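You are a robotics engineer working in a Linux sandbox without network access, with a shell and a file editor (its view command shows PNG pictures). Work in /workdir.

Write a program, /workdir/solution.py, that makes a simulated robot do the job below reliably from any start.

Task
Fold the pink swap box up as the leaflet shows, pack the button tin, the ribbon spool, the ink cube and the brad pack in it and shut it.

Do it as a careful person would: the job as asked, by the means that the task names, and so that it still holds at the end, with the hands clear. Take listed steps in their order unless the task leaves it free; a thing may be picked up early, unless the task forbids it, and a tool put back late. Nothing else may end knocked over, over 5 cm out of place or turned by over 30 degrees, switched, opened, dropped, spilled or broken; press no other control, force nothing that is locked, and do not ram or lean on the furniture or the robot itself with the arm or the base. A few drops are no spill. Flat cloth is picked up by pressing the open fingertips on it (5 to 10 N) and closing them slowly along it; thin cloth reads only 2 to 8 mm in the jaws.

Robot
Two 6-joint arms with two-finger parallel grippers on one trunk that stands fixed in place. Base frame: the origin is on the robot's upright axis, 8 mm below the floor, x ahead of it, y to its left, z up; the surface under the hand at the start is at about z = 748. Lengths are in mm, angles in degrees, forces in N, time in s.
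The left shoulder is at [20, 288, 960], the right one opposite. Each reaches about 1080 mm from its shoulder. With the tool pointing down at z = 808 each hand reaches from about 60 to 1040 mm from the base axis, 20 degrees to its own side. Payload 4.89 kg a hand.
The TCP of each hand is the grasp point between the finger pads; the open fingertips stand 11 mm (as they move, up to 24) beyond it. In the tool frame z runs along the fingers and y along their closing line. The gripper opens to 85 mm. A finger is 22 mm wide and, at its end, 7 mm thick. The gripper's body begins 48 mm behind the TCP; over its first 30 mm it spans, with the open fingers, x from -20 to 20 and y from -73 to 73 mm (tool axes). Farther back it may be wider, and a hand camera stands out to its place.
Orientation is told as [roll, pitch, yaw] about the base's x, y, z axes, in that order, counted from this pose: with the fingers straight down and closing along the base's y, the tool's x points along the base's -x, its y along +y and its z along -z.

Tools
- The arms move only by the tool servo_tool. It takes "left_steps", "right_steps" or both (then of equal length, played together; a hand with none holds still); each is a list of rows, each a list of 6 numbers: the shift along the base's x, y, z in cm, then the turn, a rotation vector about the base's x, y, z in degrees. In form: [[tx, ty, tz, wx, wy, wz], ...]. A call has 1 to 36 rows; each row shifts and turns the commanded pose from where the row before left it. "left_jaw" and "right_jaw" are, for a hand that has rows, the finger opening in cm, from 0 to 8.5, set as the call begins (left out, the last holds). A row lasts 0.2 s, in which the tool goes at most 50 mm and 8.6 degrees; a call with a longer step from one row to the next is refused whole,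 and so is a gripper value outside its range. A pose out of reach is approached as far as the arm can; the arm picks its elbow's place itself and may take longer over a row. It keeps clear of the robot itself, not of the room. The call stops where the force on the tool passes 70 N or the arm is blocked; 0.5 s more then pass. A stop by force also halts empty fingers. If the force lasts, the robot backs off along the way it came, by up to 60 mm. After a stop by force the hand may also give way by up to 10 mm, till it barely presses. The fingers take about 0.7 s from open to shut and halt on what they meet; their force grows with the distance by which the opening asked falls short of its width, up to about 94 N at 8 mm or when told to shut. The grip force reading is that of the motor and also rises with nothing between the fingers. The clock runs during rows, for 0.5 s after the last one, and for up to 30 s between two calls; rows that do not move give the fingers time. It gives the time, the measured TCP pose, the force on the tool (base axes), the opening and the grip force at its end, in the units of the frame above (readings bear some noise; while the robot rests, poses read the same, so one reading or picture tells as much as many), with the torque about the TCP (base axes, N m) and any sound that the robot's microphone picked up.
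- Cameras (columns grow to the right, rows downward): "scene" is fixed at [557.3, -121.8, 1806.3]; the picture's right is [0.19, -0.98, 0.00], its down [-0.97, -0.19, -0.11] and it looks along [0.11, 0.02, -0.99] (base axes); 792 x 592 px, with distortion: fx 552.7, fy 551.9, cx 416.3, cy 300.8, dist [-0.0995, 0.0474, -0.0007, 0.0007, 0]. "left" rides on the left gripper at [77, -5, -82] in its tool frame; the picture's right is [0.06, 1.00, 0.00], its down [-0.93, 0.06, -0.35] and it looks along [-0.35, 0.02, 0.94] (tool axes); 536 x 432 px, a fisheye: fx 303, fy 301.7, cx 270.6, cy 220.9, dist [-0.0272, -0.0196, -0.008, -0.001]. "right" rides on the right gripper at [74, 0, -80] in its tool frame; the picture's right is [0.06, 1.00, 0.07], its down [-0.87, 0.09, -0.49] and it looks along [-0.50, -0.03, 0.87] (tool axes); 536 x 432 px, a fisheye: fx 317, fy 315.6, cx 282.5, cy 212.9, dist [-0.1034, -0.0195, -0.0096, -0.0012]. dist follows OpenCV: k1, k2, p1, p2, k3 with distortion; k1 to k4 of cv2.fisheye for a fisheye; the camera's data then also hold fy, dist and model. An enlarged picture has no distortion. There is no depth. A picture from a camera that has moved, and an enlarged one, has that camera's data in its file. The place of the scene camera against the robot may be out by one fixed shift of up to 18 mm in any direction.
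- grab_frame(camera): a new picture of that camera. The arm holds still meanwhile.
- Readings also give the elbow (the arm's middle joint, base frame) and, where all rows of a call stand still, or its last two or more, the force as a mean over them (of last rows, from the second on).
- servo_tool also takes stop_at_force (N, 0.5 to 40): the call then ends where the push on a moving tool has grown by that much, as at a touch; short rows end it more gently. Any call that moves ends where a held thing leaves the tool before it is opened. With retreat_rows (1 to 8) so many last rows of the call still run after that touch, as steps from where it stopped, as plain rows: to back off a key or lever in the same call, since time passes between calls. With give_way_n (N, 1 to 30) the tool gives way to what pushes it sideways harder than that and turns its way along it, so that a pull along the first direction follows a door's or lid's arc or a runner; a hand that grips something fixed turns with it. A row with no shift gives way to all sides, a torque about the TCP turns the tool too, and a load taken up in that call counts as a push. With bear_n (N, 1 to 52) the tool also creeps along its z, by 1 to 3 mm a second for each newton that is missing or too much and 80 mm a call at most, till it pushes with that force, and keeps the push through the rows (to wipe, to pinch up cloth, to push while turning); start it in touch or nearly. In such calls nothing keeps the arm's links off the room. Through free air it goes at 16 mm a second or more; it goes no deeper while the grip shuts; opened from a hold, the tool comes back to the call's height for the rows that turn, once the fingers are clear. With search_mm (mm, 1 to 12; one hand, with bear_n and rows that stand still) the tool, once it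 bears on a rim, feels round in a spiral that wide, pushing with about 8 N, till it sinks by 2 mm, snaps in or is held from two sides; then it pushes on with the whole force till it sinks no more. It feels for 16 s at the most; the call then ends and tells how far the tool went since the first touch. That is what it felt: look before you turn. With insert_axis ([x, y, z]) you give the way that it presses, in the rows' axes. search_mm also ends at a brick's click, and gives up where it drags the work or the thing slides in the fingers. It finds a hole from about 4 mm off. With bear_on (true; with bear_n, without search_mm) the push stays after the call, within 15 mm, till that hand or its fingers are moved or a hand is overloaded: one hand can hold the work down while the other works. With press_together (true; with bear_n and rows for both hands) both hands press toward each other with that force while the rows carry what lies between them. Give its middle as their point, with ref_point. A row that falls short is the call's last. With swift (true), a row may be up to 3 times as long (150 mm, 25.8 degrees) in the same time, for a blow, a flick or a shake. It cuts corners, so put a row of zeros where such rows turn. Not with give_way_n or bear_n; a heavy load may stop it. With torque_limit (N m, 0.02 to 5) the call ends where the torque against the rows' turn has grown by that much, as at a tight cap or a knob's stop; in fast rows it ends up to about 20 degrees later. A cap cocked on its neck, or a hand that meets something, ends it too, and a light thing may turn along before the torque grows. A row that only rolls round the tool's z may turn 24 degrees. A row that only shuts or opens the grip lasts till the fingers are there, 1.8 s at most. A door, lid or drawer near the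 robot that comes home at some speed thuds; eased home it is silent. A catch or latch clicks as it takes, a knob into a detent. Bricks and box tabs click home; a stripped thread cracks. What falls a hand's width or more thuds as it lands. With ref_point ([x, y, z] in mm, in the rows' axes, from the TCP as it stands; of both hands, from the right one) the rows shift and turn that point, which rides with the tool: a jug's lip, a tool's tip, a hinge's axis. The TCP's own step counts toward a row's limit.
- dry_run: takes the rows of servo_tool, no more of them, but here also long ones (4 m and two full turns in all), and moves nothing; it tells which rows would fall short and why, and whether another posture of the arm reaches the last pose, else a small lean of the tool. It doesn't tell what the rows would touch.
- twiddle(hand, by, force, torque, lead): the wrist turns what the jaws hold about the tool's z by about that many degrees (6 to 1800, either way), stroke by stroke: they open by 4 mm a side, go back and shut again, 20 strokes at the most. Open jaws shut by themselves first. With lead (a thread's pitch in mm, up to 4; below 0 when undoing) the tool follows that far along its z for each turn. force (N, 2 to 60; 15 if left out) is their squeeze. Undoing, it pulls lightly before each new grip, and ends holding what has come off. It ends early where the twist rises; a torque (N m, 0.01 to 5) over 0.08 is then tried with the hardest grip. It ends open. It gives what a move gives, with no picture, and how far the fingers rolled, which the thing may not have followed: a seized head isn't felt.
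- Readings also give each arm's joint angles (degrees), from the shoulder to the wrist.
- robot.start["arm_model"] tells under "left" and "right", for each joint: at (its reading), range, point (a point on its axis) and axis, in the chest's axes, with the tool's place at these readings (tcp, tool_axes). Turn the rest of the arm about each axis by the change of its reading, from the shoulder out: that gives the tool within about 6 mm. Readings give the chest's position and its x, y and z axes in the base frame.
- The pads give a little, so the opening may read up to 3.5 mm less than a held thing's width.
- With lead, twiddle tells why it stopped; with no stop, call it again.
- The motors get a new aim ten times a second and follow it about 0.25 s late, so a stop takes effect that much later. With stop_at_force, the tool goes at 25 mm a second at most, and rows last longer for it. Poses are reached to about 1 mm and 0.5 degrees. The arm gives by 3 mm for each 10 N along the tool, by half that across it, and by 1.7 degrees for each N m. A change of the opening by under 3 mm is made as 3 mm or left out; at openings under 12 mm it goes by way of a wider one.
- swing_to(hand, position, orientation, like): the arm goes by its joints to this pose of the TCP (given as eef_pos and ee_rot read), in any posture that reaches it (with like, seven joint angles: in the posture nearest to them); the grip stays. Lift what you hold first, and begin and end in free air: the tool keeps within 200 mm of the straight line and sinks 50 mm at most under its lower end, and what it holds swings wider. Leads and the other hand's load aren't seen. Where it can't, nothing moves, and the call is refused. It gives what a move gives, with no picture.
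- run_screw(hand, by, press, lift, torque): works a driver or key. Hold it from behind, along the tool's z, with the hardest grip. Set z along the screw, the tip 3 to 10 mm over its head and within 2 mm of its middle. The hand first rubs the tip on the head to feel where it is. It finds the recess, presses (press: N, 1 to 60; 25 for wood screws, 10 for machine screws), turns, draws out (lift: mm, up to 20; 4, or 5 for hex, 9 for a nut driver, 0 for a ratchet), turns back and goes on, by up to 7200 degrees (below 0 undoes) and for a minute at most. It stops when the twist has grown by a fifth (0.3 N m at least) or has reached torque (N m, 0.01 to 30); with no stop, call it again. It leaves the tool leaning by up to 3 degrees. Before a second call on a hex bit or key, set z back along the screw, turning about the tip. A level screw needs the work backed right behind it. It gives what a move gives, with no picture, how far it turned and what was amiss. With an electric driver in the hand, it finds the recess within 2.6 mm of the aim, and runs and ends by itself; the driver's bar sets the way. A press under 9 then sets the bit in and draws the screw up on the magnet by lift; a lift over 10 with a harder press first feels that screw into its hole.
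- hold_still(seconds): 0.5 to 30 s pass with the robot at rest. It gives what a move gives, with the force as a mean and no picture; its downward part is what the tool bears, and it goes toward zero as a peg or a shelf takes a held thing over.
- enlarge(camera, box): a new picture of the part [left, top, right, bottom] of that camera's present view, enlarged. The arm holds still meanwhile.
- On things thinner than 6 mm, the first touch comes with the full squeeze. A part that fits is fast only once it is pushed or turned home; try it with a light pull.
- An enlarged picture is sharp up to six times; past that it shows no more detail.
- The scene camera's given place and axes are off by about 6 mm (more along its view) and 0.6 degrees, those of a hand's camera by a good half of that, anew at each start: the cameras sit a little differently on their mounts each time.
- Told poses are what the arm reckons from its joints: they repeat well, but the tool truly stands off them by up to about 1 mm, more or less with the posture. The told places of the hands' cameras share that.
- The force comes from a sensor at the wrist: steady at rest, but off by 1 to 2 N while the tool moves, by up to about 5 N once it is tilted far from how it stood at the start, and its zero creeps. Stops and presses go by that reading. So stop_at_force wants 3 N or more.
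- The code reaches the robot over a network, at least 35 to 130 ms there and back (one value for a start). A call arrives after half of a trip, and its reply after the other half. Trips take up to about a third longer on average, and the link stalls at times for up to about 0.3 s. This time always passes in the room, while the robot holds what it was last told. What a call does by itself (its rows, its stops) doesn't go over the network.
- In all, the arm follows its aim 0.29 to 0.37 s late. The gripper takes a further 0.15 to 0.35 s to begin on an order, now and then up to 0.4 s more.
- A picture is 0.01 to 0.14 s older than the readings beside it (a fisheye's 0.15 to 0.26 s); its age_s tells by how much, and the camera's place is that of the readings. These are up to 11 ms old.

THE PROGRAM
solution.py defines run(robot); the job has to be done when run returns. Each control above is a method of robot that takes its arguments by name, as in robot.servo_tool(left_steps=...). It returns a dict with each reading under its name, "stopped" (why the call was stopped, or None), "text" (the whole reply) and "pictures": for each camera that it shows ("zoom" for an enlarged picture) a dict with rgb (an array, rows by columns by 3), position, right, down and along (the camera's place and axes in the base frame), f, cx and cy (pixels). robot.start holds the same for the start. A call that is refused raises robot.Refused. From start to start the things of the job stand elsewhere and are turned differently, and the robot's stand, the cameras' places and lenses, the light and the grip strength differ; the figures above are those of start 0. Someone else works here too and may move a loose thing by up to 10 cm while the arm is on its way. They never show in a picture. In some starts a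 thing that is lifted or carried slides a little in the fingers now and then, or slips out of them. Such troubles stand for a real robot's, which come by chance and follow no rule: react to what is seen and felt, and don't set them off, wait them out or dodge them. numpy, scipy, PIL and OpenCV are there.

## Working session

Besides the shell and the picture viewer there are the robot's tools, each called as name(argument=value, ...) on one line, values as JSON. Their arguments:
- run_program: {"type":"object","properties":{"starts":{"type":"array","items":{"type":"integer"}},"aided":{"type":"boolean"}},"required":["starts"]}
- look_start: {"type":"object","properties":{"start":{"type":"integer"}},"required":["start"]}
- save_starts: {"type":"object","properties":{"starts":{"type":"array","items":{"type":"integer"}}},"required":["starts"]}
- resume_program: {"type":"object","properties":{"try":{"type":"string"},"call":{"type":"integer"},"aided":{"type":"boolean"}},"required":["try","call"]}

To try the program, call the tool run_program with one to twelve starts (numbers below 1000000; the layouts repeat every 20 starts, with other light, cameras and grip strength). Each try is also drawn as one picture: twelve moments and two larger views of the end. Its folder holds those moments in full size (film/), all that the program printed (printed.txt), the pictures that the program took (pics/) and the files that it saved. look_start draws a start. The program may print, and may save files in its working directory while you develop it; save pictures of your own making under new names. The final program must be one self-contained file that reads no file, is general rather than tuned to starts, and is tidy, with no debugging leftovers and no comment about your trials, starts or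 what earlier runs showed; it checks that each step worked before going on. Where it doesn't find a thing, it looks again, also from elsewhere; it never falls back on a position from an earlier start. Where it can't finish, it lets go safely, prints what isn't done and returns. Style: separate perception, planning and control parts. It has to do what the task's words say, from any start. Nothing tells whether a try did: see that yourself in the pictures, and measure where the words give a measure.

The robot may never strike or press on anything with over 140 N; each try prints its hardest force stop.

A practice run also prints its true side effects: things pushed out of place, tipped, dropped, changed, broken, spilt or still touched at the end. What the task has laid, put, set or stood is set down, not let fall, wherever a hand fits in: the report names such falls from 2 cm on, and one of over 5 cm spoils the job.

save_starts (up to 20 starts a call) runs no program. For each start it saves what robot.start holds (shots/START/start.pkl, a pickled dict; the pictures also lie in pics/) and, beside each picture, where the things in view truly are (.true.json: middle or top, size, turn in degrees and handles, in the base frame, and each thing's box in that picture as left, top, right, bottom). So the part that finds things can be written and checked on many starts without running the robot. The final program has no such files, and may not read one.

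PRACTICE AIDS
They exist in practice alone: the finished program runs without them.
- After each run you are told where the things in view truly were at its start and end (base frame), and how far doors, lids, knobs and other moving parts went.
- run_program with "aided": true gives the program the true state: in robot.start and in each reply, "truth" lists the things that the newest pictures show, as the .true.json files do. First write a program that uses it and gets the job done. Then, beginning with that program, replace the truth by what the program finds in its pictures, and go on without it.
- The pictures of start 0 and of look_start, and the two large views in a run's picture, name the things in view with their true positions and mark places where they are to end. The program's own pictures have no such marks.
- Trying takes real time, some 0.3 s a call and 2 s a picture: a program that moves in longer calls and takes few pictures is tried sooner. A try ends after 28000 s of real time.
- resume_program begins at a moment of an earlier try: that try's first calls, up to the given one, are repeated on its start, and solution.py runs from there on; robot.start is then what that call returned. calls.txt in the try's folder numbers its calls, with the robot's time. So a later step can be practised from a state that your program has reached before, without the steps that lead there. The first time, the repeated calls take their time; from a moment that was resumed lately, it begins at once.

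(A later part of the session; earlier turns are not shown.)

View /workdir/dev/scenesB.png

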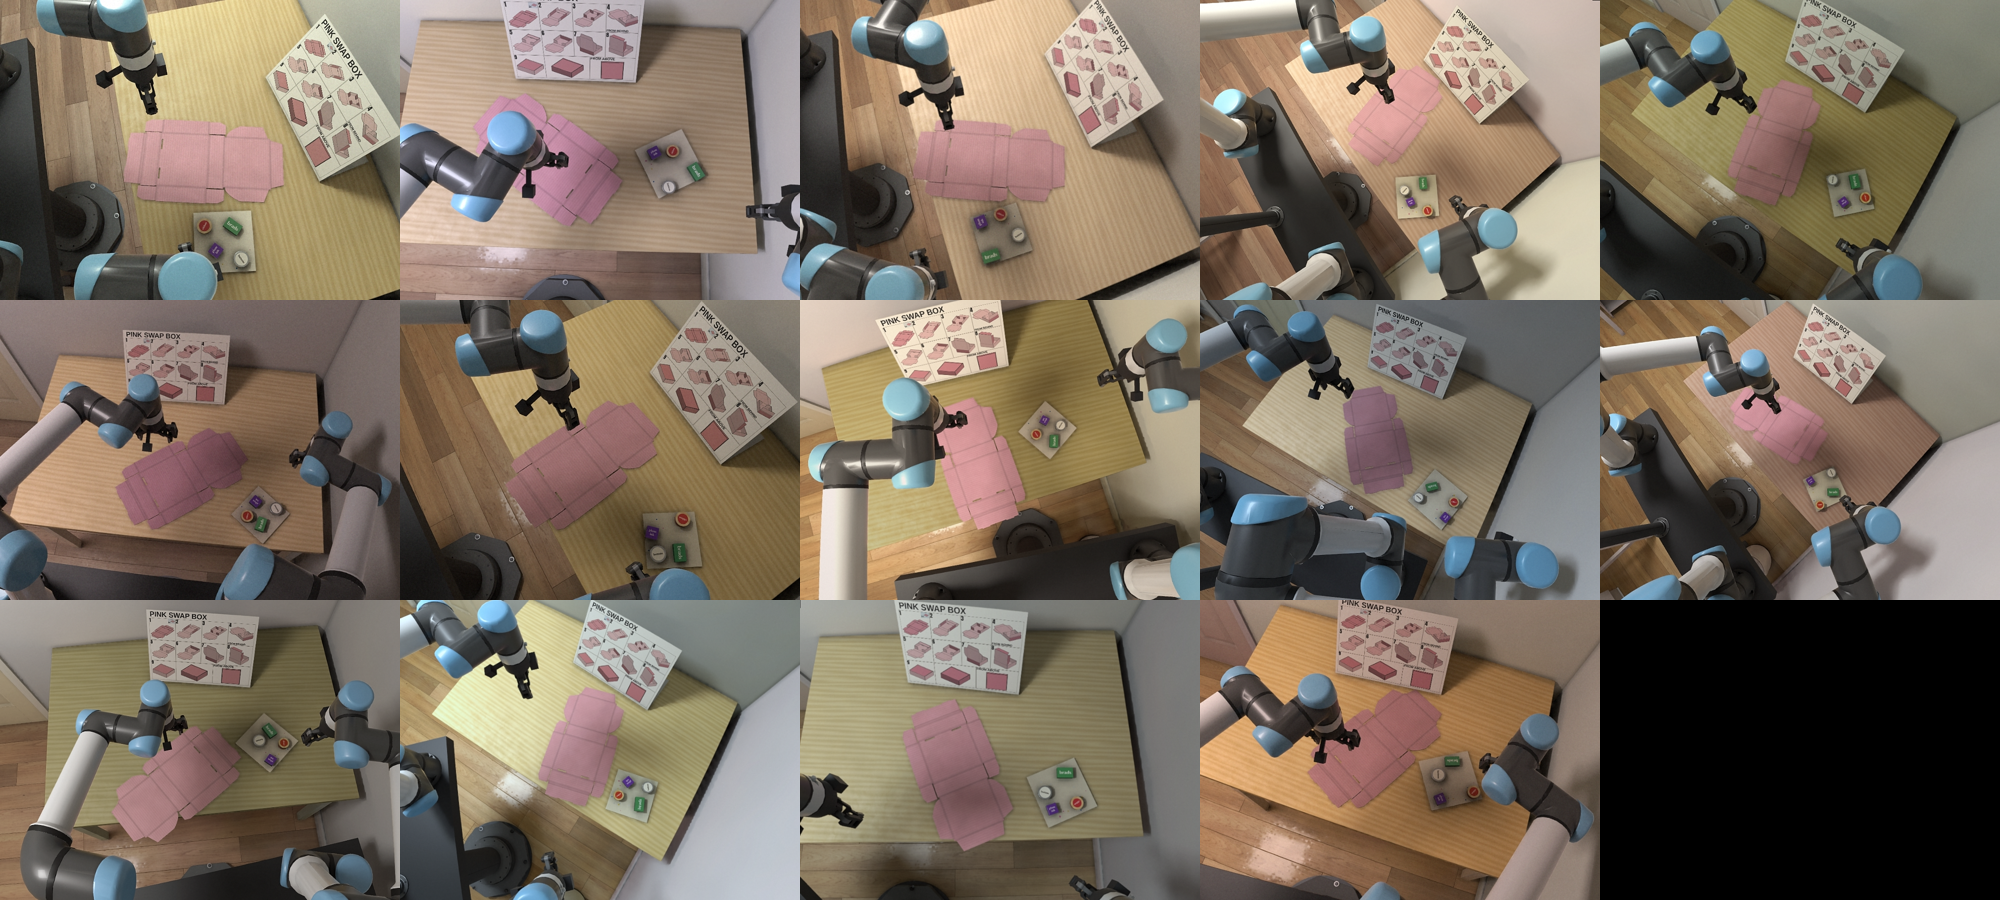

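run_program(starts=[0], aided=true)

```text
start 0: the program ran to its end; ended at 5 s after 9 calls; force stops 0; side effects: none; picture: runs/002_start0/film.png
truly, at the start (base frame, mm): pink swap box middle [647.0, 40.0, 749.0], turned -36.0 degrees; button tin middle [781.0, -318.0, 763.0], turned -160.0 degrees; pink swap box inside top [648.0, 41.0, 751.0], turned -36.0 degrees; ribbon spool middle [644.0, -390.0, 763.0], turned 150.0 degrees; ink cube middle [686.0, -268.0, 763.0], turned -159.0 degrees; brad pack middle [728.0, -400.0, 762.0], turned 73.0 degrees; pink swap box left side middle [553.0, 108.0, 749.0], turned to 0.0 degrees (shut 90.0, open 0.0); pink swap box left back ear middle [615.0, 194.0, 749.0], turned to 0.0 degrees (shut 90.0, open 0.0); pink swap box left front ear middle [490.0, 21.0, 749.0], turned to -0.0 degrees (shut 90.0, open 0.0); pink swap box back wall middle [710.0, 126.0, 749.0], turned to -0.0 degrees (shut 90.0, open 0.0); pink swap box front wall middle [585.0, -47.0, 749.0], turned to -0.0 degrees (shut 90.0, open 0.0); pink swap box left lid wing middle [685.0, 274.0, 749.0], turned to 0.0 degrees (shut 90.0, open 0.0); supplies board middle [711.0, -353.0, 750.0], turned 154.0 degrees; pink swap box wall top middle [568.0, -70.0, 749.0], turned to -0.0 degrees (shut 90.0, open 0.0); pink swap box inner wall middle [552.0, -92.0, 749.0], turned to -0.0 degrees (shut 90.0, open 0.0); pink swap box lid middle [770.0, 209.0, 749.0], turned to 0.0 degrees (shut 90.0, open 0.0)
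truly, at the end (base frame, mm): pink swap box middle [647.0, 40.0, 749.0], turned -36.0 degrees; button tin middle [781.0, -318.0, 763.0], turned -160.0 degrees; pink swap box inside top [648.0, 41.0, 751.0], turned -36.0 degrees; ribbon spool middle [644.0, -390.0, 763.0], turned 150.0 degrees; ink cube middle [686.0, -268.0, 763.0], turned -159.0 degrees; brad pack middle [728.0, -400.0, 762.0], turned 73.0 degrees; supplies board middle [711.0, -353.0, 750.0], turned 154.0 degrees
truly, parts that move: pink swap box left side turns from 90 (shut) to 0 (open) degrees: 0 at the start, 0 to 0 on the way, 0 at the end; pink swap box left back ear turns from 90 (shut) to 0 (open) degrees: 0 at the start, 0 to 0 on the way, 0 at the end; pink swap box left front ear turns from 90 (shut) to 0 (open) degrees: -0 at the start, -0 to -0 on the way, -0 at the end; pink swap box back wall turns from 90 (shut) to 0 (open) degrees: -0 at the start, -0 to -0 on the way, -0 at the end; pink swap box front wall turns from 90 (shut) to 0 (open) degrees: -0 at the start, -0 to -0 on the way, -0 at the end; pink swap box left lid wing turns from 90 (shut) to 0 (open) degrees: 0 at the start, 0 to 0 on the way, 0 at the end; pink swap box wall top turns from 90 (shut) to 0 (open) degrees: -0 at the start, -0 to -0 on the way, -0 at the end; pink swap box inner wall turns from 90 (shut) to 0 (open) degrees: -0 at the start, -0 to -0 on the way, -0 at the end
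0]}, {'name': 'pink swap box inside', 'top': [648.0, 41.0, 751.0], 'size': [156.0, 126.0], 'yaw': -36.0}, {'name': 'ribbon spool', 'centre': [644.0, -390.0, 763.0], 'size': [44.0, 44.0, 19.0], 'yaw': 150.0, 'tilt': 0, 'foot_top_z': [753.0, 773.0]}, {'name': 'ink cube', 'centre': [686.0, -268.0, 763.0], 'size': [32.0, 32.0, 20.0], 'yaw': -159.0, 'tilt': 0, 'foot_top_z': [753.0, 773.0]}, {'name': 'brad pack', 'centre': [728.0, -400.0, 762.0], 'size': [51.0, 33.0, 17.0], 'yaw': 73.0, 'tilt': 0, 'foot_top_z': [753.0, 770.0]}, {'name': 'pink swap box left side', 'centre': [553.0, 108.0, 749.0], 'moves': 'turns', 'axis': [0.59, 0.81, 0.0], 'pivot': [573.0, 94.0, 749.0], 'now': 0.0, 'shut_open': [90.0, 0.0]}, {'name': 'pink swap box left back ear', 'centre': [615.0, 194.0, 749.0], 'handles': [[636.0, 206.0, 749.0]], 'moves': 'turns', 'axis': [0.81, -0.59, 0.0], 'pivot': [598.0, 172.0, 749.0], 'now': 0.0, 'shut_open': [90.0, 0.0]}, {'name': 'pink swap box left front ear', 'centre': [490.0, 21.0, 749.0], 'handles': [[485.0, -3.0, 749.0]], 'moves': 'turns', 'axis': [-0.81, 0.59, 0.0], 'pivot': [507.0, 45.0, 749.0], 'now': -0.0, 'shut_open': [90.0, 0.0]}, {'name': 'pink swap box back wall', 'centre': [710.0, 126.0, 749.0], 'moves': 'turns', 'axis': [0.81, -0.59, 0.0], 'pivot': [695.0, 106.0, 749.0], 'now': -0.0, 'shut_open': [90.0, 0.0]}, {'name': 'pink swap box front wall', 'centre': [585.0, -47.0, 749.0], 'moves': 'turns', 'axis': [-0.81, 0.59, 0.0], 'pivot': [600.0, -26.0, 749.0], 'now': -0.0, 'shut_open': [90.0, 0.0]}, {'name': 'pink swap box left lid wing', 'centre': [685.0, 274.0, 749.0], 'handles': [[680.0, 292.0, 749.0]], 'moves': 'turns', 'axis': [0.59, 0.81, 0.0], 'pivot': [699.0, 260.0, 749.0], 'now': 0.0, 'shut_open': [90.0, 0.0]}, {'name': 'supplies board', 'centre': [711.0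, -353.0, 750.0], 'size': [179.0, 179.0, 6.0], 'yaw': 154.0, 'tilt': 0, 'foot_top_z': [748.0, 753.0]}, {'name': 'pink swap box wall top', 'centre': [568.0, -70.0, 749.0], 'moves': 'turns', 'axis': [-0.81, 0.59, 0.0], 'pivot': [570.0, -67.0, 749.0], 'now': -0.0, 'shut_open': [90.0, 0.0]}, {'name': 'pink swap box inner wall', 'centre': [552.0, -92.0, 749.0], 'handles': [[542.0, -106.0, 749.0]], 'moves': 'turns', 'axis': [-0.81, 0.59, 0.0], 'pivot': [566.0, -72.0, 749.0], 'now': -0.0, 'shut_open': [90.0, 0.0]}, {'name': 'pink swap box lid', 'centre': [770.0, 209.0, 749.0], 'moves': 'turns', 'axis': [0.81, -0.59, 0.0], 'pivot': [725.0, 147.0, 749.0], 'now': 0.0, 'shut_open': [90.0, 0.0]}]
```

```bash
cd /workdir && ls runs runs/002_start0 runs/002_start0/*/ ; head -c 4500 runs/002_start0/printed.txt; cat runs/002_start0/calls.txt
```

```text
runs:
002_start0

runs/002_start0:
calls.txt
film
film.png
pics
printed.txt
solution.py
z.pkl
z_a.png
z_all.png
z_b.png
z_blank.png
z_c.png
z_d.png
z_e.png
z_f.png

runs/002_start0/film/:
00_0s.png
01_0s.png
02_0s.png
03_0s.png
04_0s.png
05_0s.png
06_5s.png
07_5s.png
08_5s.png
09_5s.png
10_5s.png
11_5s.png

runs/002_start0/pics/:
000_left.json
000_left.png
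000_right.json
000_right.png
000_scene.json
000_scene.png
002_zoom.json
002_zoom.png
003_zoom.json
003_zoom.png
004_zoom.json
004_zoom.png
005_zoom.json
005_zoom.png
006_zoom.json
006_zoom.png
007_zoom.json
007_zoom.png
008_zoom.json
008_zoom.png
009_zoom.json
009_zoom.png
t: 2.3
left_eef_pos: [463.7, 453.8, 1129.3]
left_ee_rot: [-0.2, -0.1, 0.0]
left_ft_force: [0.2, -0.4, -0.4]
left_ft_torque: [0.06, 0.02, 0.0]
left_opening: 85.2
left_grasp_force: 0.1
left_joint angles: [-24.2, -15.0, 0.0, 104.9, 89.9, 89.8, -24.2]
left_elbow: [-37.1, 369.1, 1371.0]
right_eef_pos: [526.4, -496.1, 1026.1]
right_ee_rot: [0.0, 0.0, 0.0]
right_ft_force: [0.3, 0.1, 0.0]
right_ft_torque: [-0.02, 0.03, 0.0]
right_opening: 85.2
right_grasp_force: 0.1
right_joint angles: [-25.8, -2.9, 0.0, 110.2, 107.3, 90.0, -25.8]
right_elbow: [43.8, -403.9, 1384.0]
left joints allow a turn about the tool's z of: [150.0, -200.0]
chest position: [0.2, 0.1, 960.0]
chest axes: [[1.0, 0.0001, 0.0], [-0.0001, 1.0, 0.0], [0.0, 0.0, 1.0]]
dict_keys(['stopped', 'text', 't', 'left_eef_pos', 'left_ee_rot', 'left_ft_force', 'left_ft_torque', 'left_opening', 'left_grasp_force', 'left_joint angles', 'left_elbow', 'right_eef_pos', 'right_ee_rot', 'right_ft_force', 'right_ft_torque', 'right_opening', 'right_grasp_force', 'right_joint angles', 'right_elbow', "left joints allow a turn about the tool's z of", 'chest position', 'chest axes', 'truth', 'pictures'])
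a {'position': array([ 557.3, -121.8, 1806.3]), 'right': array([ 0.1943, -0.9809,  0.    ]), 'down': array([-0.9746, -0.193 , -0.1134]), 'along': array([ 0.1112,  0.022 , -0.9936]), 'f': 3063.2, 'cx': 883.9, 'cy': 1806.0, 'age_s': 0.089, 'rgb': (588, 792, 3)}
b {'position': array([ 557.3, -121.8, 1806.3]), 'right': array([ 0.1943, -0.9809,  0.    ]), 'down': array([-0.9746, -0.193 , -0.1134]), 'along': array([ 0.1112,  0.022 , -0.9936]), 'f': 3040.3, 'cx': 149.0, 'cy': 1763.4, 'age_s': 0.103, 'rgb': (588, 792, 3)}
c {'position': array([ 557.3, -121.8, 1806.3]), 'right': array([ 0.1943, -0.9809,  0.    ]), 'down': array([-0.9746, -0.193 , -0.1134]), 'along': array([ 0.1112,  0.022 , -0.9936]), 'f': 3226.3, 'cx': 888.3, 'cy': 1609.0, 'age_s': 0.07, 'rgb': (588, 792, 3)}
d {'position': array([ 557.3, -121.8, 1806.3]), 'right': array([ 0.1943, -0.9809,  0.    ]), 'down': array([-0.9746, -0.193 , -0.1134]), 'along': array([ 0.1112,  0.022 , -0.9936]), 'f': 3178.2, 'cx': 183.5, 'cy': 1541.7, 'age_s': 0.048, 'rgb': (588, 792, 3)}
e {'position': array([ 557.3, -121.8, 1806.3]), 'right': array([ 0.1943, -0.9809,  0.    ]), 'down': array([-0.9746, -0.193 , -0.1134]), 'along': array([ 0.1112,  0.022 , -0.9936]), 'f': 3429.2, 'cx': 893.8, 'cy': 1385.1, 'age_s': 0.072, 'rgb': (588, 792, 3)}
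f {'position': array([ 557.3, -121.8, 1806.3]), 'right': array([ 0.1943, -0.9809,  0.    ]), 'down': array([-0.9746, -0.193 , -0.1134]), 'along': array([ 0.1112,  0.022 , -0.9936]), 'f': 3317.9, 'cx': 160.0, 'cy': 1332.3, 'age_s': 0.086, 'rgb': (588, 792, 3)}
all {'position': array([ 557.3, -121.8, 1806.3]), 'right': array([ 0.1943, -0.9809,  0.    ]), 'down': array([-0.9746, -0.193 , -0.1134]), 'along': array([ 0.1112,  0.022 , -0.9936]), 'f': 1514.5, 'cx': 457.2, 'cy': 899.4, 'age_s': 0.11, 'rgb': (588, 792, 3)}
blank {'position': array([ 557.3, -121.8, 1806.3]), 'right': array([ 0.1943, -0.9809,  0.    ]), 'down': array([-0.9746, -0.193 , -0.1134]), 'along': array([ 0.1112,  0.022 , -0.9936]), 'f': 1221.3, 'cx': 591.7, 'cy': 318.1, 'age_s': 0.068, 'rgb': (588, 792, 3)}
[{'name': 'pink swap box', 'centre': [647.0, 40.0, 749.0], 'size': [183.0, 163.0, 3.0], 'yaw': -36.0, 'tilt': 0, 'foot_top_z': [748.0, 751.0]}, {'name': 'button tin', 'centre': [781.0, -318.0, 763.0], 'size': [49.0, 49.0, 20.0], 'yaw': -160.0, 'tilt': 0, 'foot_top_z': [753.0, 774.0]}, {'name': 'pink swap box inside', 'top': [648.0, 41.0, 751.0], 'size': [156.0, 126.0], 'yaw': -36.0}, {'name': 'ribbon spool', 'centre': [644.0, -390.0, 763.0], 'size': [44.0, 44.0, 19.0], 'yaw': 150.0, 'tilt': 0, 'foot_top_z': [753.0, 773.0]}, {'name': 'ink cube', 'centre': [686.0, -268.0, 763.0], 'size': [32.0, 32.0, 20.0], 'yaw': -159.0, 'tilt': 0, 'foot_top_z': [753.0, 773.0]}, {'name': 'brad pack', 'centre': [728.0, -400.0, 762.0], 'size': [51.0, 33.0, 17.0], 'yaw': 73.0, 'tilt': 0, 'foot_top_z': [753.0, 770.0]}, {'name': 'pink swap box left side', 'centre': [553.0, 108.0, 749.0], 'moves': 'turns', 'axis': [0.59, 0.81, 0.0], 'pivot': [573.0, 94.0, 749.0], 'now': 0.0, 'shut_open': [90.0, 0.0]}, {'name': 'pink swap box left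 back ear', 'centre': [615.0, 194.0, 749.0], 'handles': [[636.0, 206.0, 749.0]], 'moves': 'turns', 'axis': [0.81, -0.59, 0.0], 'pivot': [598.0, 172.0, 749.0], 'now': 0.0, 'shut_open': [90.0, 0.0]}, {'name': 'pink swap box left front ear', 'ce1 2.3 s servo_tool
2 2.3 s enlarge
3 2.6 s enlarge
4 2.9 s enlarge
5 3.4 s enlarge
6 3.7 s enlarge
7 4.0 s enlarge
8 4.3 s enlarge
9 4.5 s enlarge
```

```bash
cd /workdir/runs/002_start0 && python3 -c "
from PIL import Image
M=Image.new('RGB',(1584,1764))
for i,k in enumerate('abcdef'): M.paste(Image.open(f'z_{k}.png').point(lambda v:min(255,int(v*1.5))),((i%2)*792,(i//2)*588))
M.save('../../dev/leaf.png')
Image.open('z_blank.png').resize((1584,1176),Image.LANCZOS).point(lambda v:min(255,int(v*1.5))).save('../../dev/blank.png')
"
```

```text
(no output)
```

View /workdir/dev/leaf.png

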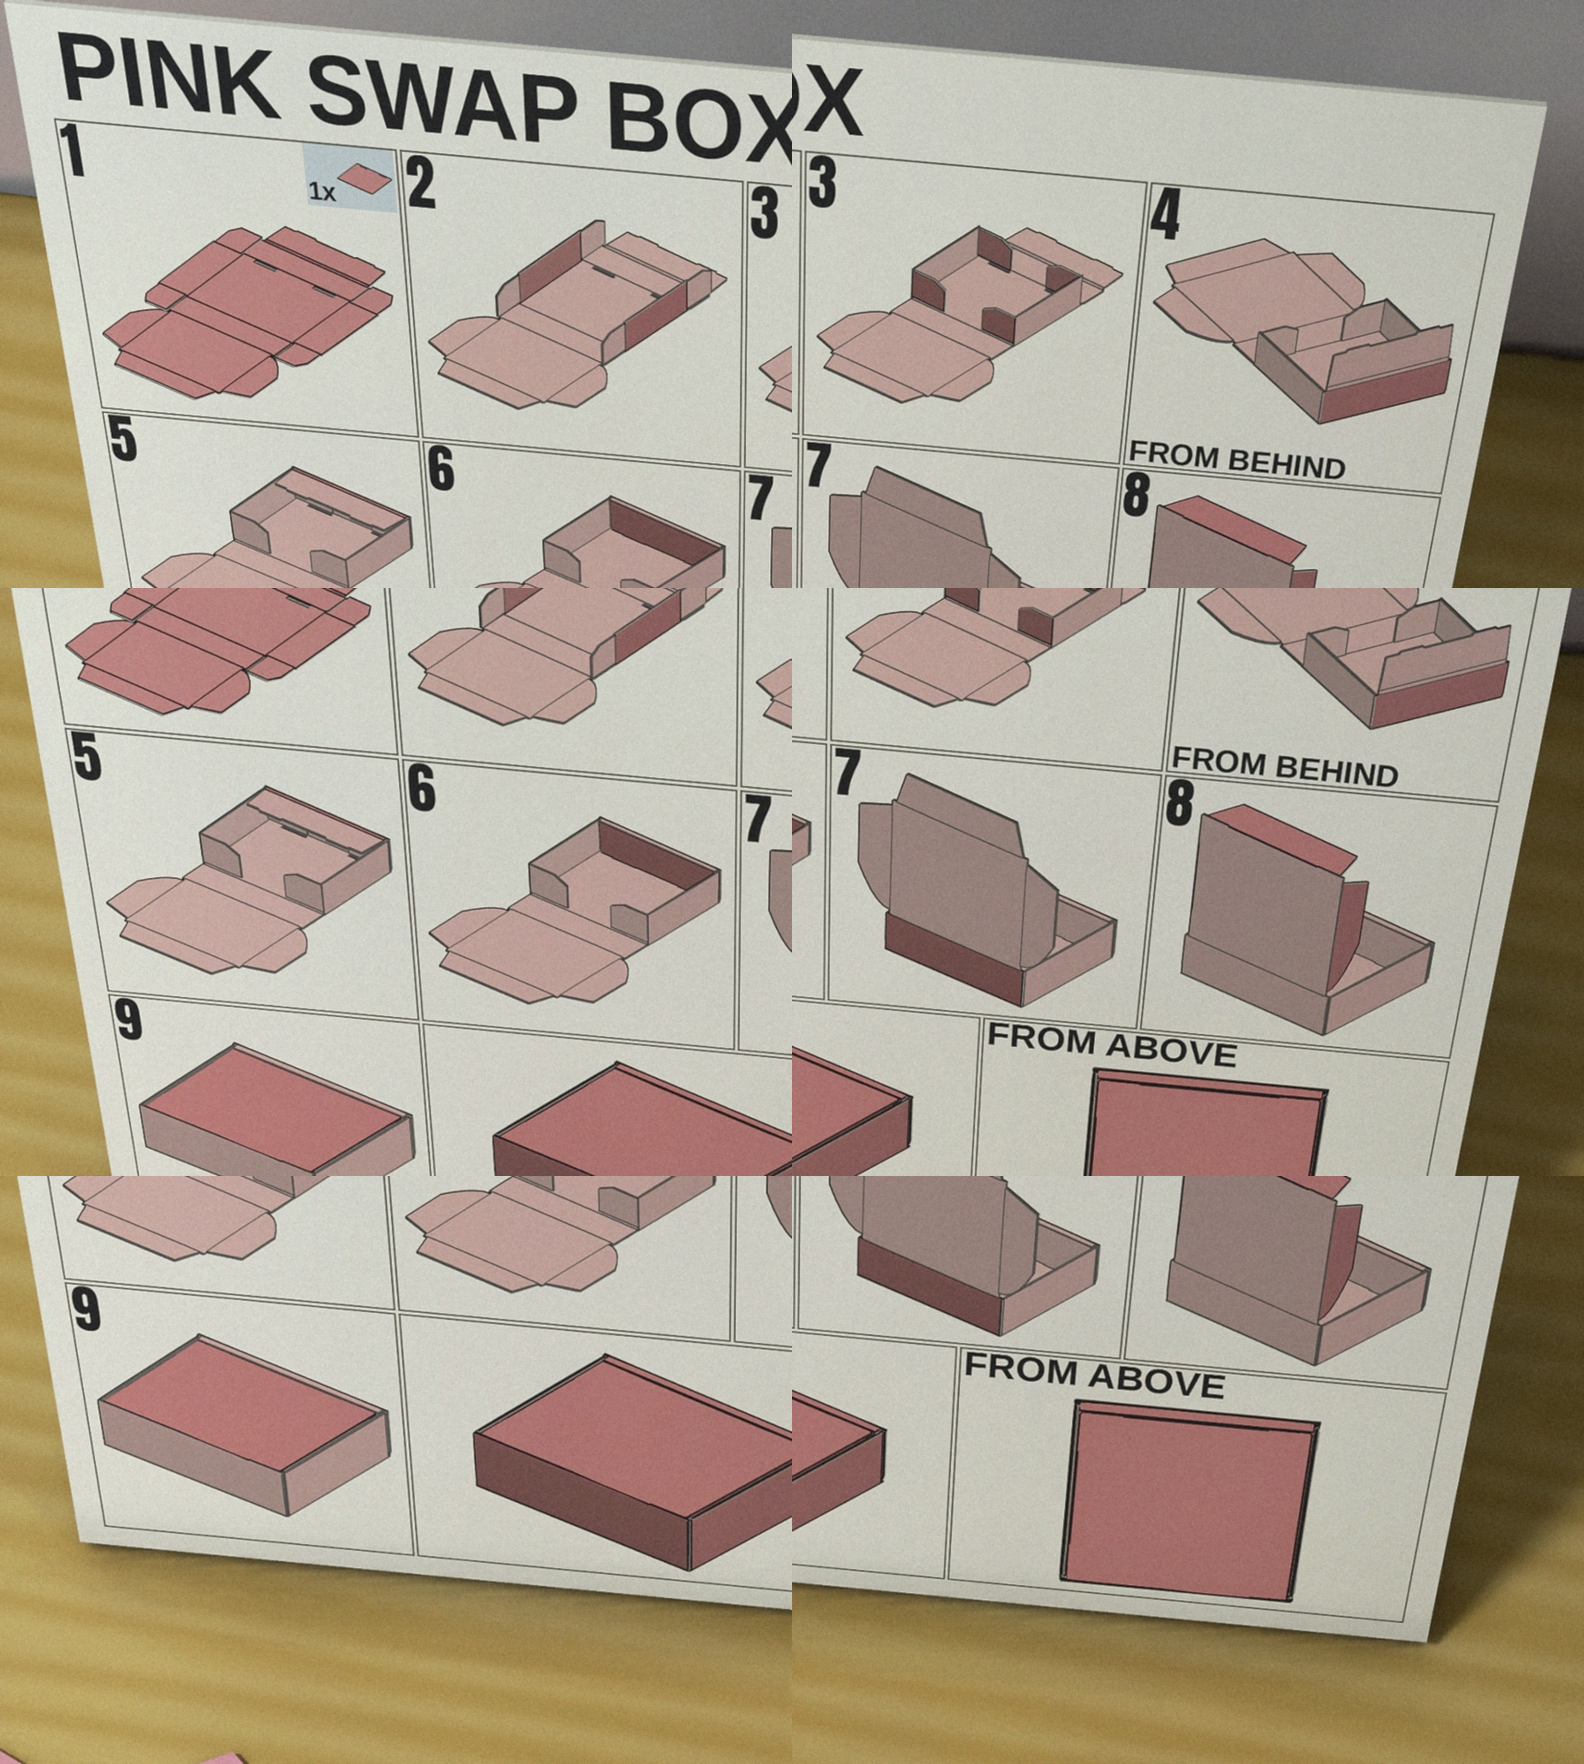

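View /workdir/dev/blank.png

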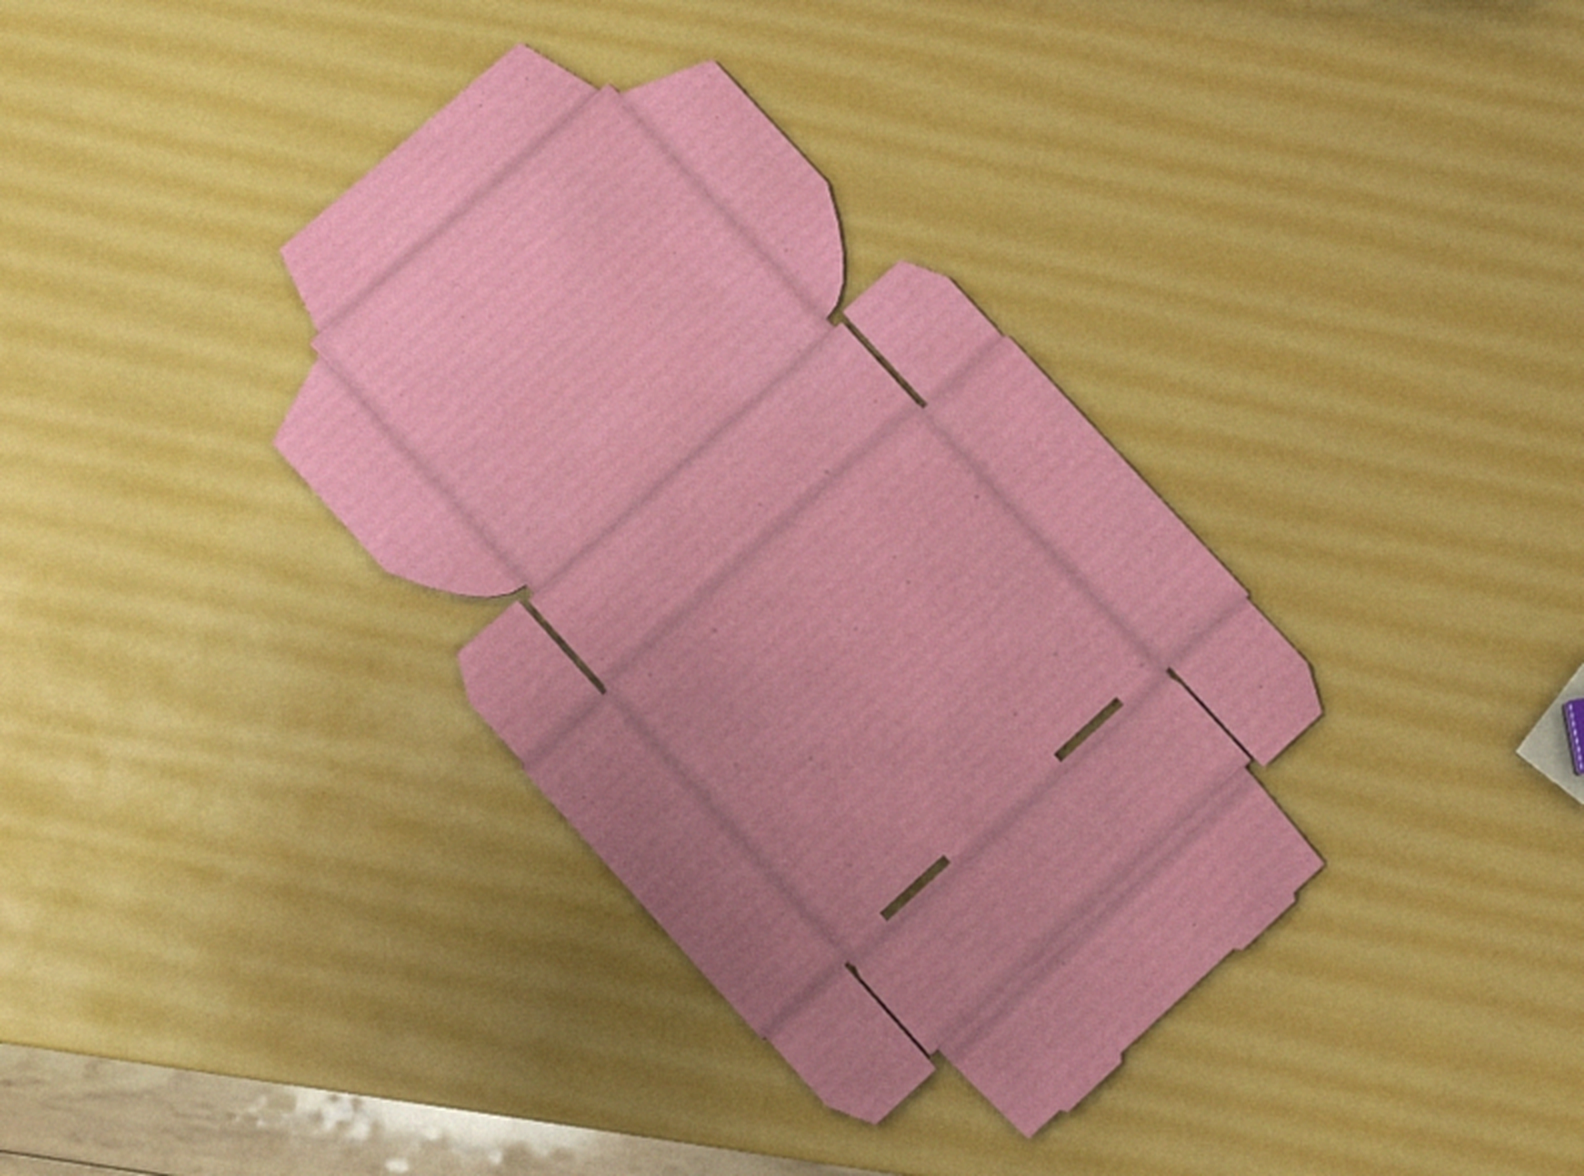

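View /workdir/runs/002_start0/film.png

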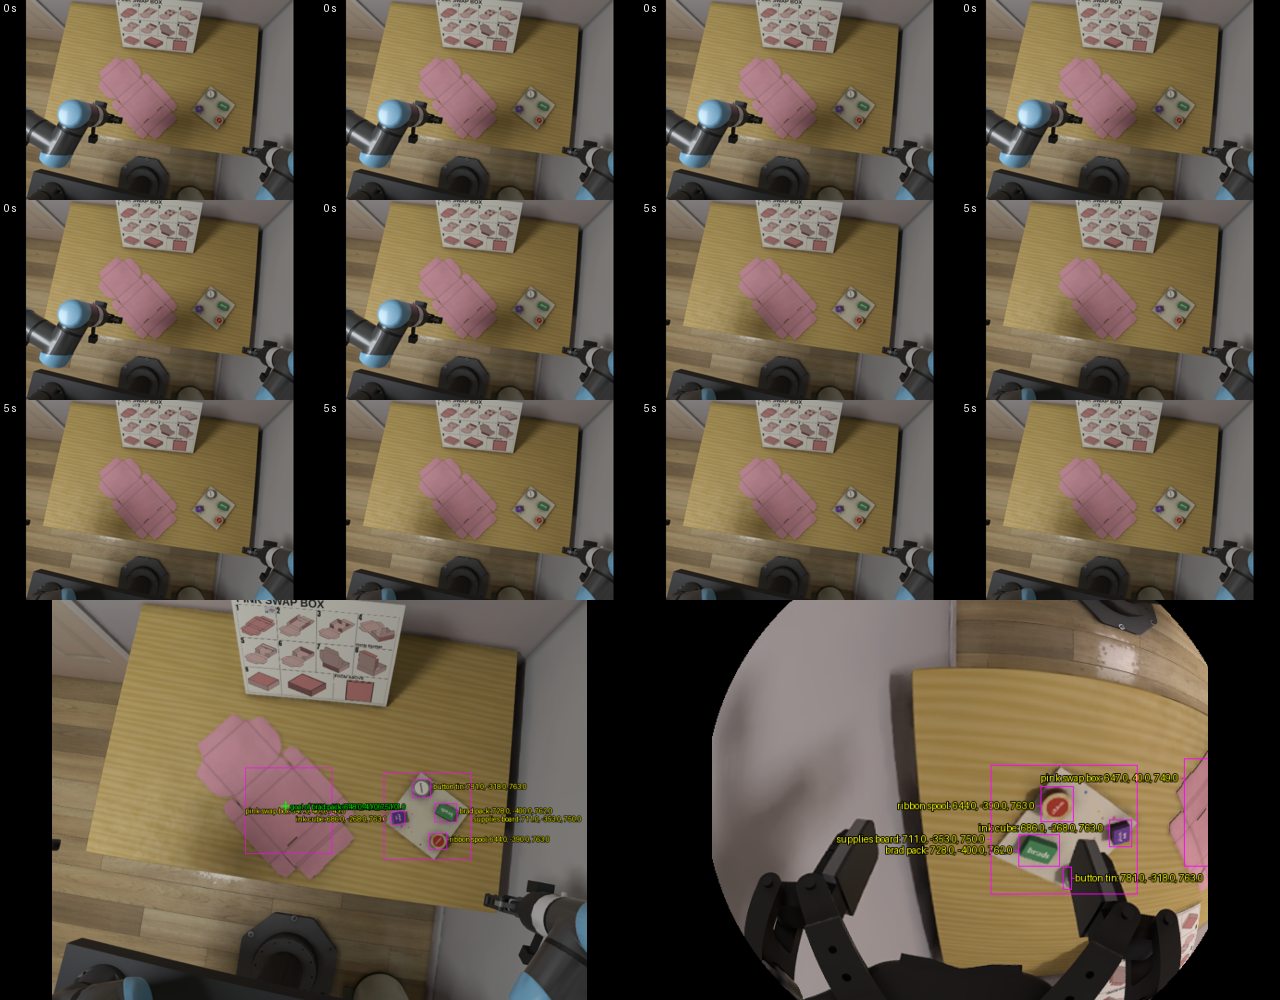

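```bash
cd /workdir && pip list 2>/dev/null | head -30; python3 -c "
import json,numpy as np,glob,collections
acc=collections.defaultdict(lambda:collections.defaultdict(list))
for f in glob.glob('shots/*/pics/*.true.json'):
    t=json.load(open(f))['things'];T={x['name']:x for x in t}
    if 'pink swap box' not in T: continue
    b=T['pink swap box'];c=np.array(b['centre']);a=np.radians(b['yaw']);R=np.array([[np.cos(a),-np.sin(a),0],[np.sin(a),np.cos(a),0],[0,0,1]])
    acc['box']['z'].append([b['foot_top_z'][0]-c[2],b['foot_top_z'][1]-c[2],0])
    for x in t:
        if 'moves' in x:
            acc[x['name']]['c'].append(R.T@(x['centre']-c));acc[x['name']]['p'].append(R.T@(x['pivot']-c));acc[x['name']]['a'].append(R.T@np.array(x['axis']))
            if 'handles' in x: acc[x['name']]['h'].append(R.T@(x['handles'][0]-c))
        if 'top' in x: acc[x['name']]['t'].append(R.T@(x['top']-c))
np.set_printoptions(precision=2,suppress=True)
for n,v in sorted(acc.items()): print(n,{k:(len(w),np.mean(w,0)) for k,w in v.items()})
" | sed 's/array//g'
python3 -c "
import pickle,numpy as np,cv2
p=pickle.load(open('/workdir/runs/002_start0/z.pkl','rb'))['blank']
"
```

```text
box {'z': (60, ([-1.5,  1.5,  0. ]))}
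pink swap box back wall {'c': (60, ([  0.16, 106.9 ,   0.  ])), 'p': (60, ([ 0.29, 81.64,  0.  ])), 'a': (60, ([ 1., -0.,  0.]))}
pink swap box front wall {'c': (51, ([   0.05, -106.77,    0.  ])), 'p': (51, ([  0.05, -81.57,   0.  ])), 'a': (51, ([-1.,  0.,  0.]))}
pink swap box inner wall {'c': (39, ([  -0.04, -162.91,    0.  ])), 'p': (39, ([   0.06, -138.27,    0.  ])), 'a': (39, ([-1.,  0.,  0.])), 'h': (39, ([   0.01, -179.61,    0.  ]))}
pink swap box inside {'t': (60, ([0.16, 1.82, 1.5 ]))}
pink swap box left back ear {'c': (45, ([-116.09,  106.5 ,    0.  ])), 'p': (45, ([-116.98,   78.7 ,    0.  ])), 'a': (45, ([ 1., -0.,  0.])), 'h': (45, ([-105.88,  128.09,    0.  ]))}
pink swap box left front ear {'c': (45, ([-116.62, -107.17,    0.  ])), 'p': (45, ([-117.19,  -77.88,    0.  ])), 'a': (45, ([-1.,  0.,  0.])), 'h': (45, ([-106.61, -129.79,    0.  ]))}
pink swap box left lid wing {'c': (21, ([-105.9 ,  211.78,    0.  ])), 'p': (21, ([-86.6 , 208.64,   0.  ])), 'a': (21, ([-0.,  1.,  0.])), 'h': (21, ([-120.42,  223.42,    0.  ]))}
pink swap box left side {'c': (57, ([-116.47,    0.24,    0.  ])), 'p': (57, ([-91.36,   0.2 ,   0.  ])), 'a': (57, ([0., 1., 0.]))}
pink swap box lid {'c': (30, ([ -0.08, 208.27,   0.  ])), 'p': (30, ([  0.  , 131.79,   0.  ])), 'a': (30, ([1., 0., 0.]))}
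pink swap box lid flap {'c': (9, ([  0.47, 305.49,   0.  ])), 'p': (9, ([  0.38, 284.62,   0.  ])), 'a': (9, ([1., 0., 0.])), 'h': (9, ([  0.51, 319.04,   0.  ]))}
pink swap box right back ear {'c': (45, ([116.7 , 106.15,   0.  ])), 'p': (45, ([117.28,  78.06,   0.  ])), 'a': (45, ([1., 0., 0.])), 'h': (45, ([112.28, 127.68,   0.  ]))}
pink swap box right front ear {'c': (36, ([ 116.5 , -107.59,    0.  ])), 'p': (36, ([117.48, -78.12,   0.  ])), 'a': (36, ([-1.,  0.,  0.])), 'h': (36, ([ 112.37, -130.1 ,    0.  ]))}
pink swap box right lid wing {'c': (21, ([106.27, 211.41,   0.  ])), 'p': (21, ([ 87.32, 208.22,   0.  ])), 'a': (21, ([ 0., -1.,  0.])), 'h': (21, ([121.11, 222.92,   0.  ]))}
pink swap box right side {'c': (51, ([116.8 ,  -0.09,   0.  ])), 'p': (51, ([91.68,  0.03,  0.  ])), 'a': (51, ([-0., -1.,  0.]))}
pink swap box wall top {'c': (48, ([  -0.11, -135.13,    0.  ])), 'p': (48, ([  -0.19, -131.62,    0.  ])), 'a': (48, ([-1.,  0.,  0.]))}
```

save_starts(starts=[20,21,22,33,38,57,111,1013,2018,5006])

```text
shots/20: start.pkl, pics/000_scene.true.json, pics/000_right.true.json, pics/000_left.true.json
shots/21: start.pkl, pics/000_scene.true.json, pics/000_right.true.json, pics/000_left.true.json
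shots/22: start.pkl, pics/000_scene.true.json, pics/000_right.true.json, pics/000_left.true.json
shots/33: start.pkl, pics/000_scene.true.json, pics/000_right.true.json, pics/000_left.true.json
shots/38: start.pkl, pics/000_scene.true.json, pics/000_right.true.json, pics/000_left.true.json
shots/57: start.pkl, pics/000_scene.true.json, pics/000_right.true.json, pics/000_left.true.json
shots/111: start.pkl, pics/000_scene.true.json, pics/000_right.true.json, pics/000_left.true.json
shots/1013: start.pkl, pics/000_scene.true.json, pics/000_right.true.json, pics/000_left.true.json
shots/2018: start.pkl, pics/000_scene.true.json, pics/000_right.true.json, pics/000_left.true.json
shots/5006: start.pkl, pics/000_scene.true.json, pics/000_right.true.json, pics/000_left.true.json
```

```bash
cd /workdir && python3 -c "
import json,pickle,numpy as np
for s in [0,20,1,21,2,22,13,33,1013,18,38,2018,17,57,11,111,6,5006]:
    t=json.load(open(f'shots/{s}/pics/000_scene.true.json'))['things']
    T={x['name']:x for x in t}
    print(s,[(T[n]['centre'],T[n]['size'],T[n]['yaw']) for n in ['pink swap box','button tin']])
"
python3 -c "import matplotlib; print('mpl')"; python3 -c "import mujoco"; which gcc g++
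cat > dev/rect0.py <<'E'
import pickle,numpy as np,cv2
p=pickle.load(open('/workdir/runs/002_start0/z.pkl','rb'))['blank']
a=np.radians(-35.9);c=np.array([647.3,40,750.7]);R=np.array([[np.cos(a),-np.sin(a),0],[np.sin(a),np.cos(a),0],[0,0,1]])
s=3
ys=np.arange(-210,350,1/s);xs=np.arange(-160,160,1/s)
Y,X=np.meshgrid(ys,xs)
P=np.stack([X,Y,0*X],-1)@R.T+c-p['position']
u=p['f']*(P@p['right'])/(P@p['along'])+p['cx'];v=p['f']*(P@p['down'])/(P@p['along'])+p['cy']
im=cv2.remap(p['rgb'],u.astype('f'),v.astype('f'),cv2.INTER_CUBIC)
im=np.clip(im*1.5,0,255).astype('uint8')
m=cv2.GaussianBlur(im[...,2].astype('f')-im[...,1],(0,0),1.5)>-20
cs,_=cv2.findContours(m.astype('uint8'),cv2.RETR_LIST,cv2.CHAIN_APPROX_NONE)
for k in sorted(cs,key=len)[-3:]:
    q=cv2.approxPolyDP(k,2.2,True)[:,0]
    print([(round(xs[b],1).item(),round(ys[a],1).item()) for a,b in q])
cv2.imwrite('/workdir/dev/r.png',im[...,::-1])
E
python3 dev/rect0.py
```

```text
0 [([647.0, 40.0, 749.0], [183.0, 163.0, 3.0], -36.0), ([781.0, -318.0, 763.0], [49.0, 49.0, 20.0], -160.0)]
20 [([647.0, 40.0, 749.0], [183.0, 163.0, 3.0], -36.0), ([781.0, -318.0, 763.0], [49.0, 49.0, 20.0], -160.0)]
1 [([570.0, 82.0, 737.0], [183.0, 163.0, 3.0], 7.0), ([551.0, -240.0, 751.0], [49.0, 49.0, 20.0], -163.0)]
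21 [([570.0, 82.0, 737.0], [183.0, 163.0, 3.0], 7.0), ([551.0, -240.0, 751.0], [49.0, 49.0, 20.0], -163.0)]
2 [([619.0, 73.0, 750.0], [183.0, 163.0, 3.0], -22.0), ([644.0, -370.0, 765.0], [48.0, 48.0, 20.0], 70.0)]
22 [([619.0, 73.0, 750.0], [183.0, 163.0, 3.0], -22.0), ([644.0, -370.0, 765.0], [48.0, 48.0, 20.0], 70.0)]
13 [([486.0, 154.0, 751.0], [183.0, 163.0, 3.0], -81.0), ([634.0, -194.0, 765.0], [43.0, 43.0, 18.0], 137.0)]
33 [([486.0, 154.0, 751.0], [183.0, 163.0, 3.0], -81.0), ([634.0, -194.0, 765.0], [43.0, 43.0, 18.0], 137.0)]
1013 [([486.0, 154.0, 751.0], [183.0, 163.0, 3.0], -81.0), ([634.0, -194.0, 765.0], [43.0, 43.0, 18.0], 137.0)]
18 [([779.0, 248.0, 733.0], [183.0, 163.0, 3.0], 151.0), ([872.0, -94.0, 748.0], [46.0, 46.0, 18.0], -65.0)]
38 [([780.0, 248.0, 733.0], [183.0, 163.0, 3.0], 151.0), ([872.0, -94.0, 748.0], [46.0, 46.0, 18.0], -65.0)]
2018 [([779.0, 248.0, 733.0], [183.0, 163.0, 3.0], 151.0), ([872.0, -94.0, 748.0], [46.0, 46.0, 18.0], -65.0)]
17 [([692.0, 353.0, 732.0], [183.0, 163.0, 3.0], -30.0), ([935.0, 162.0, 746.0], [45.0, 45.0, 20.0], 81.0)]
57 [([692.0, 353.0, 732.0], [183.0, 163.0, 3.0], -30.0), ([935.0, 162.0, 746.0], [45.0, 45.0, 20.0], 81.0)]
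11 [([519.0, -1.0, 741.0], [183.0, 163.0, 3.0], -144.0), ([454.0, -421.0, 756.0], [48.0, 48.0, 19.0], 32.0)]
111 [([519.0, -1.0, 741.0], [183.0, 163.0, 3.0], -144.0), ([454.0, -421.0, 756.0], [48.0, 48.0, 19.0], 32.0)]
6 [([611.0, -58.0, 740.0], [183.0, 163.0, 3.0], -109.0), ([693.0, -408.0, 753.0], [46.0, 46.0, 18.0], -71.0)]
5006 [([611.0, -58.0, 740.0], [183.0, 163.0, 3.0], -109.0), ([693.0, -408.0, 753.0], [46.0, 46.0, 18.0], -71.0)]
[(-160.0, -164.3), (-160.0, -210.0), (-111.7, -210.0)]
[(48.3, 349.7), (159.7, 246.0), (159.7, 349.7)]
[(-89.0, -208.0), (-74.0, -208.3), (-72.0, -210.0), (-37.3, -210.0), (-34.0, -208.3), (27.0, -208.7), (28.3, -210.0), (64.0, -210.0), (65.0, -209.0), (80.3, -208.7), (81.7, -207.3), (85.3, -156.3), (89.0, -155.3), (90.3, -159.3), (93.3, -160.7), (123.7, -161.0), (126.3, -159.0), (135.3, -141.3), (135.7, -103.3), (137.7, -100.0), (138.7, 30.0), (138.3, 52.7), (136.3, 58.0), (136.7, 91.7), (130.3, 105.7), (125.3, 113.0), (93.3, 113.7), (91.7, 112.7), (90.3, 107.3), (85.0, 111.7), (86.3, 115.0), (92.7, 116.3), (100.0, 121.0), (108.3, 129.7), (118.3, 144.3), (126.0, 159.7), (126.7, 235.0), (124.7, 239.0), (86.0, 255.0), (85.0, 260.3), (80.7, 262.3), (79.0, 264.3), (69.7, 299.0), (67.3, 302.7), (-71.0, 303.7), (-72.7, 302.0), (-83.3, 265.0), (-84.7, 263.3), (-89.7, 261.3), (-90.3, 256.0), (-125.0, 242.3), (-130.7, 239.0), (-131.3, 162.3), (-123.3, 145.7), (-114.0, 131.3), (-106.3, 123.0), (-100.7, 119.0), (-92.3, 116.0), (-91.0, 113.7), (-96.3, 109.0), (-97.0, 113.0), (-99.0, 114.7), (-132.0, 114.3), (-142.3, 95.3), (-143.0, 60.0), (-145.0, 53.7), (-146.3, -88.3), (-146.0, -98.0), (-144.0, -102.3), (-144.3, -137.7), (-143.0, -142.7), (-135.3, -157.7), (-132.7, -159.7), (-100.3, -159.7), (-97.3, -154.3), (-94.7, -155.3), (-93.0, -167.7), (-90.7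, -206.3)]Traceback (most recent call last):
  File "<string>", line 1, in <module>
    import matplotlib; print('mpl')
    ^^^^^^^^^^^^^^^^^
ModuleNotFoundError: No module named 'matplotlib'
which: no gcc in (/usr/local/sbin:/usr/local/bin:/usr/sbin:/usr/bin:/sbin:/bin)
which: no g++ in (/usr/local/sbin:/usr/local/bin:/usr/sbin:/usr/bin:/sbin:/bin)
```

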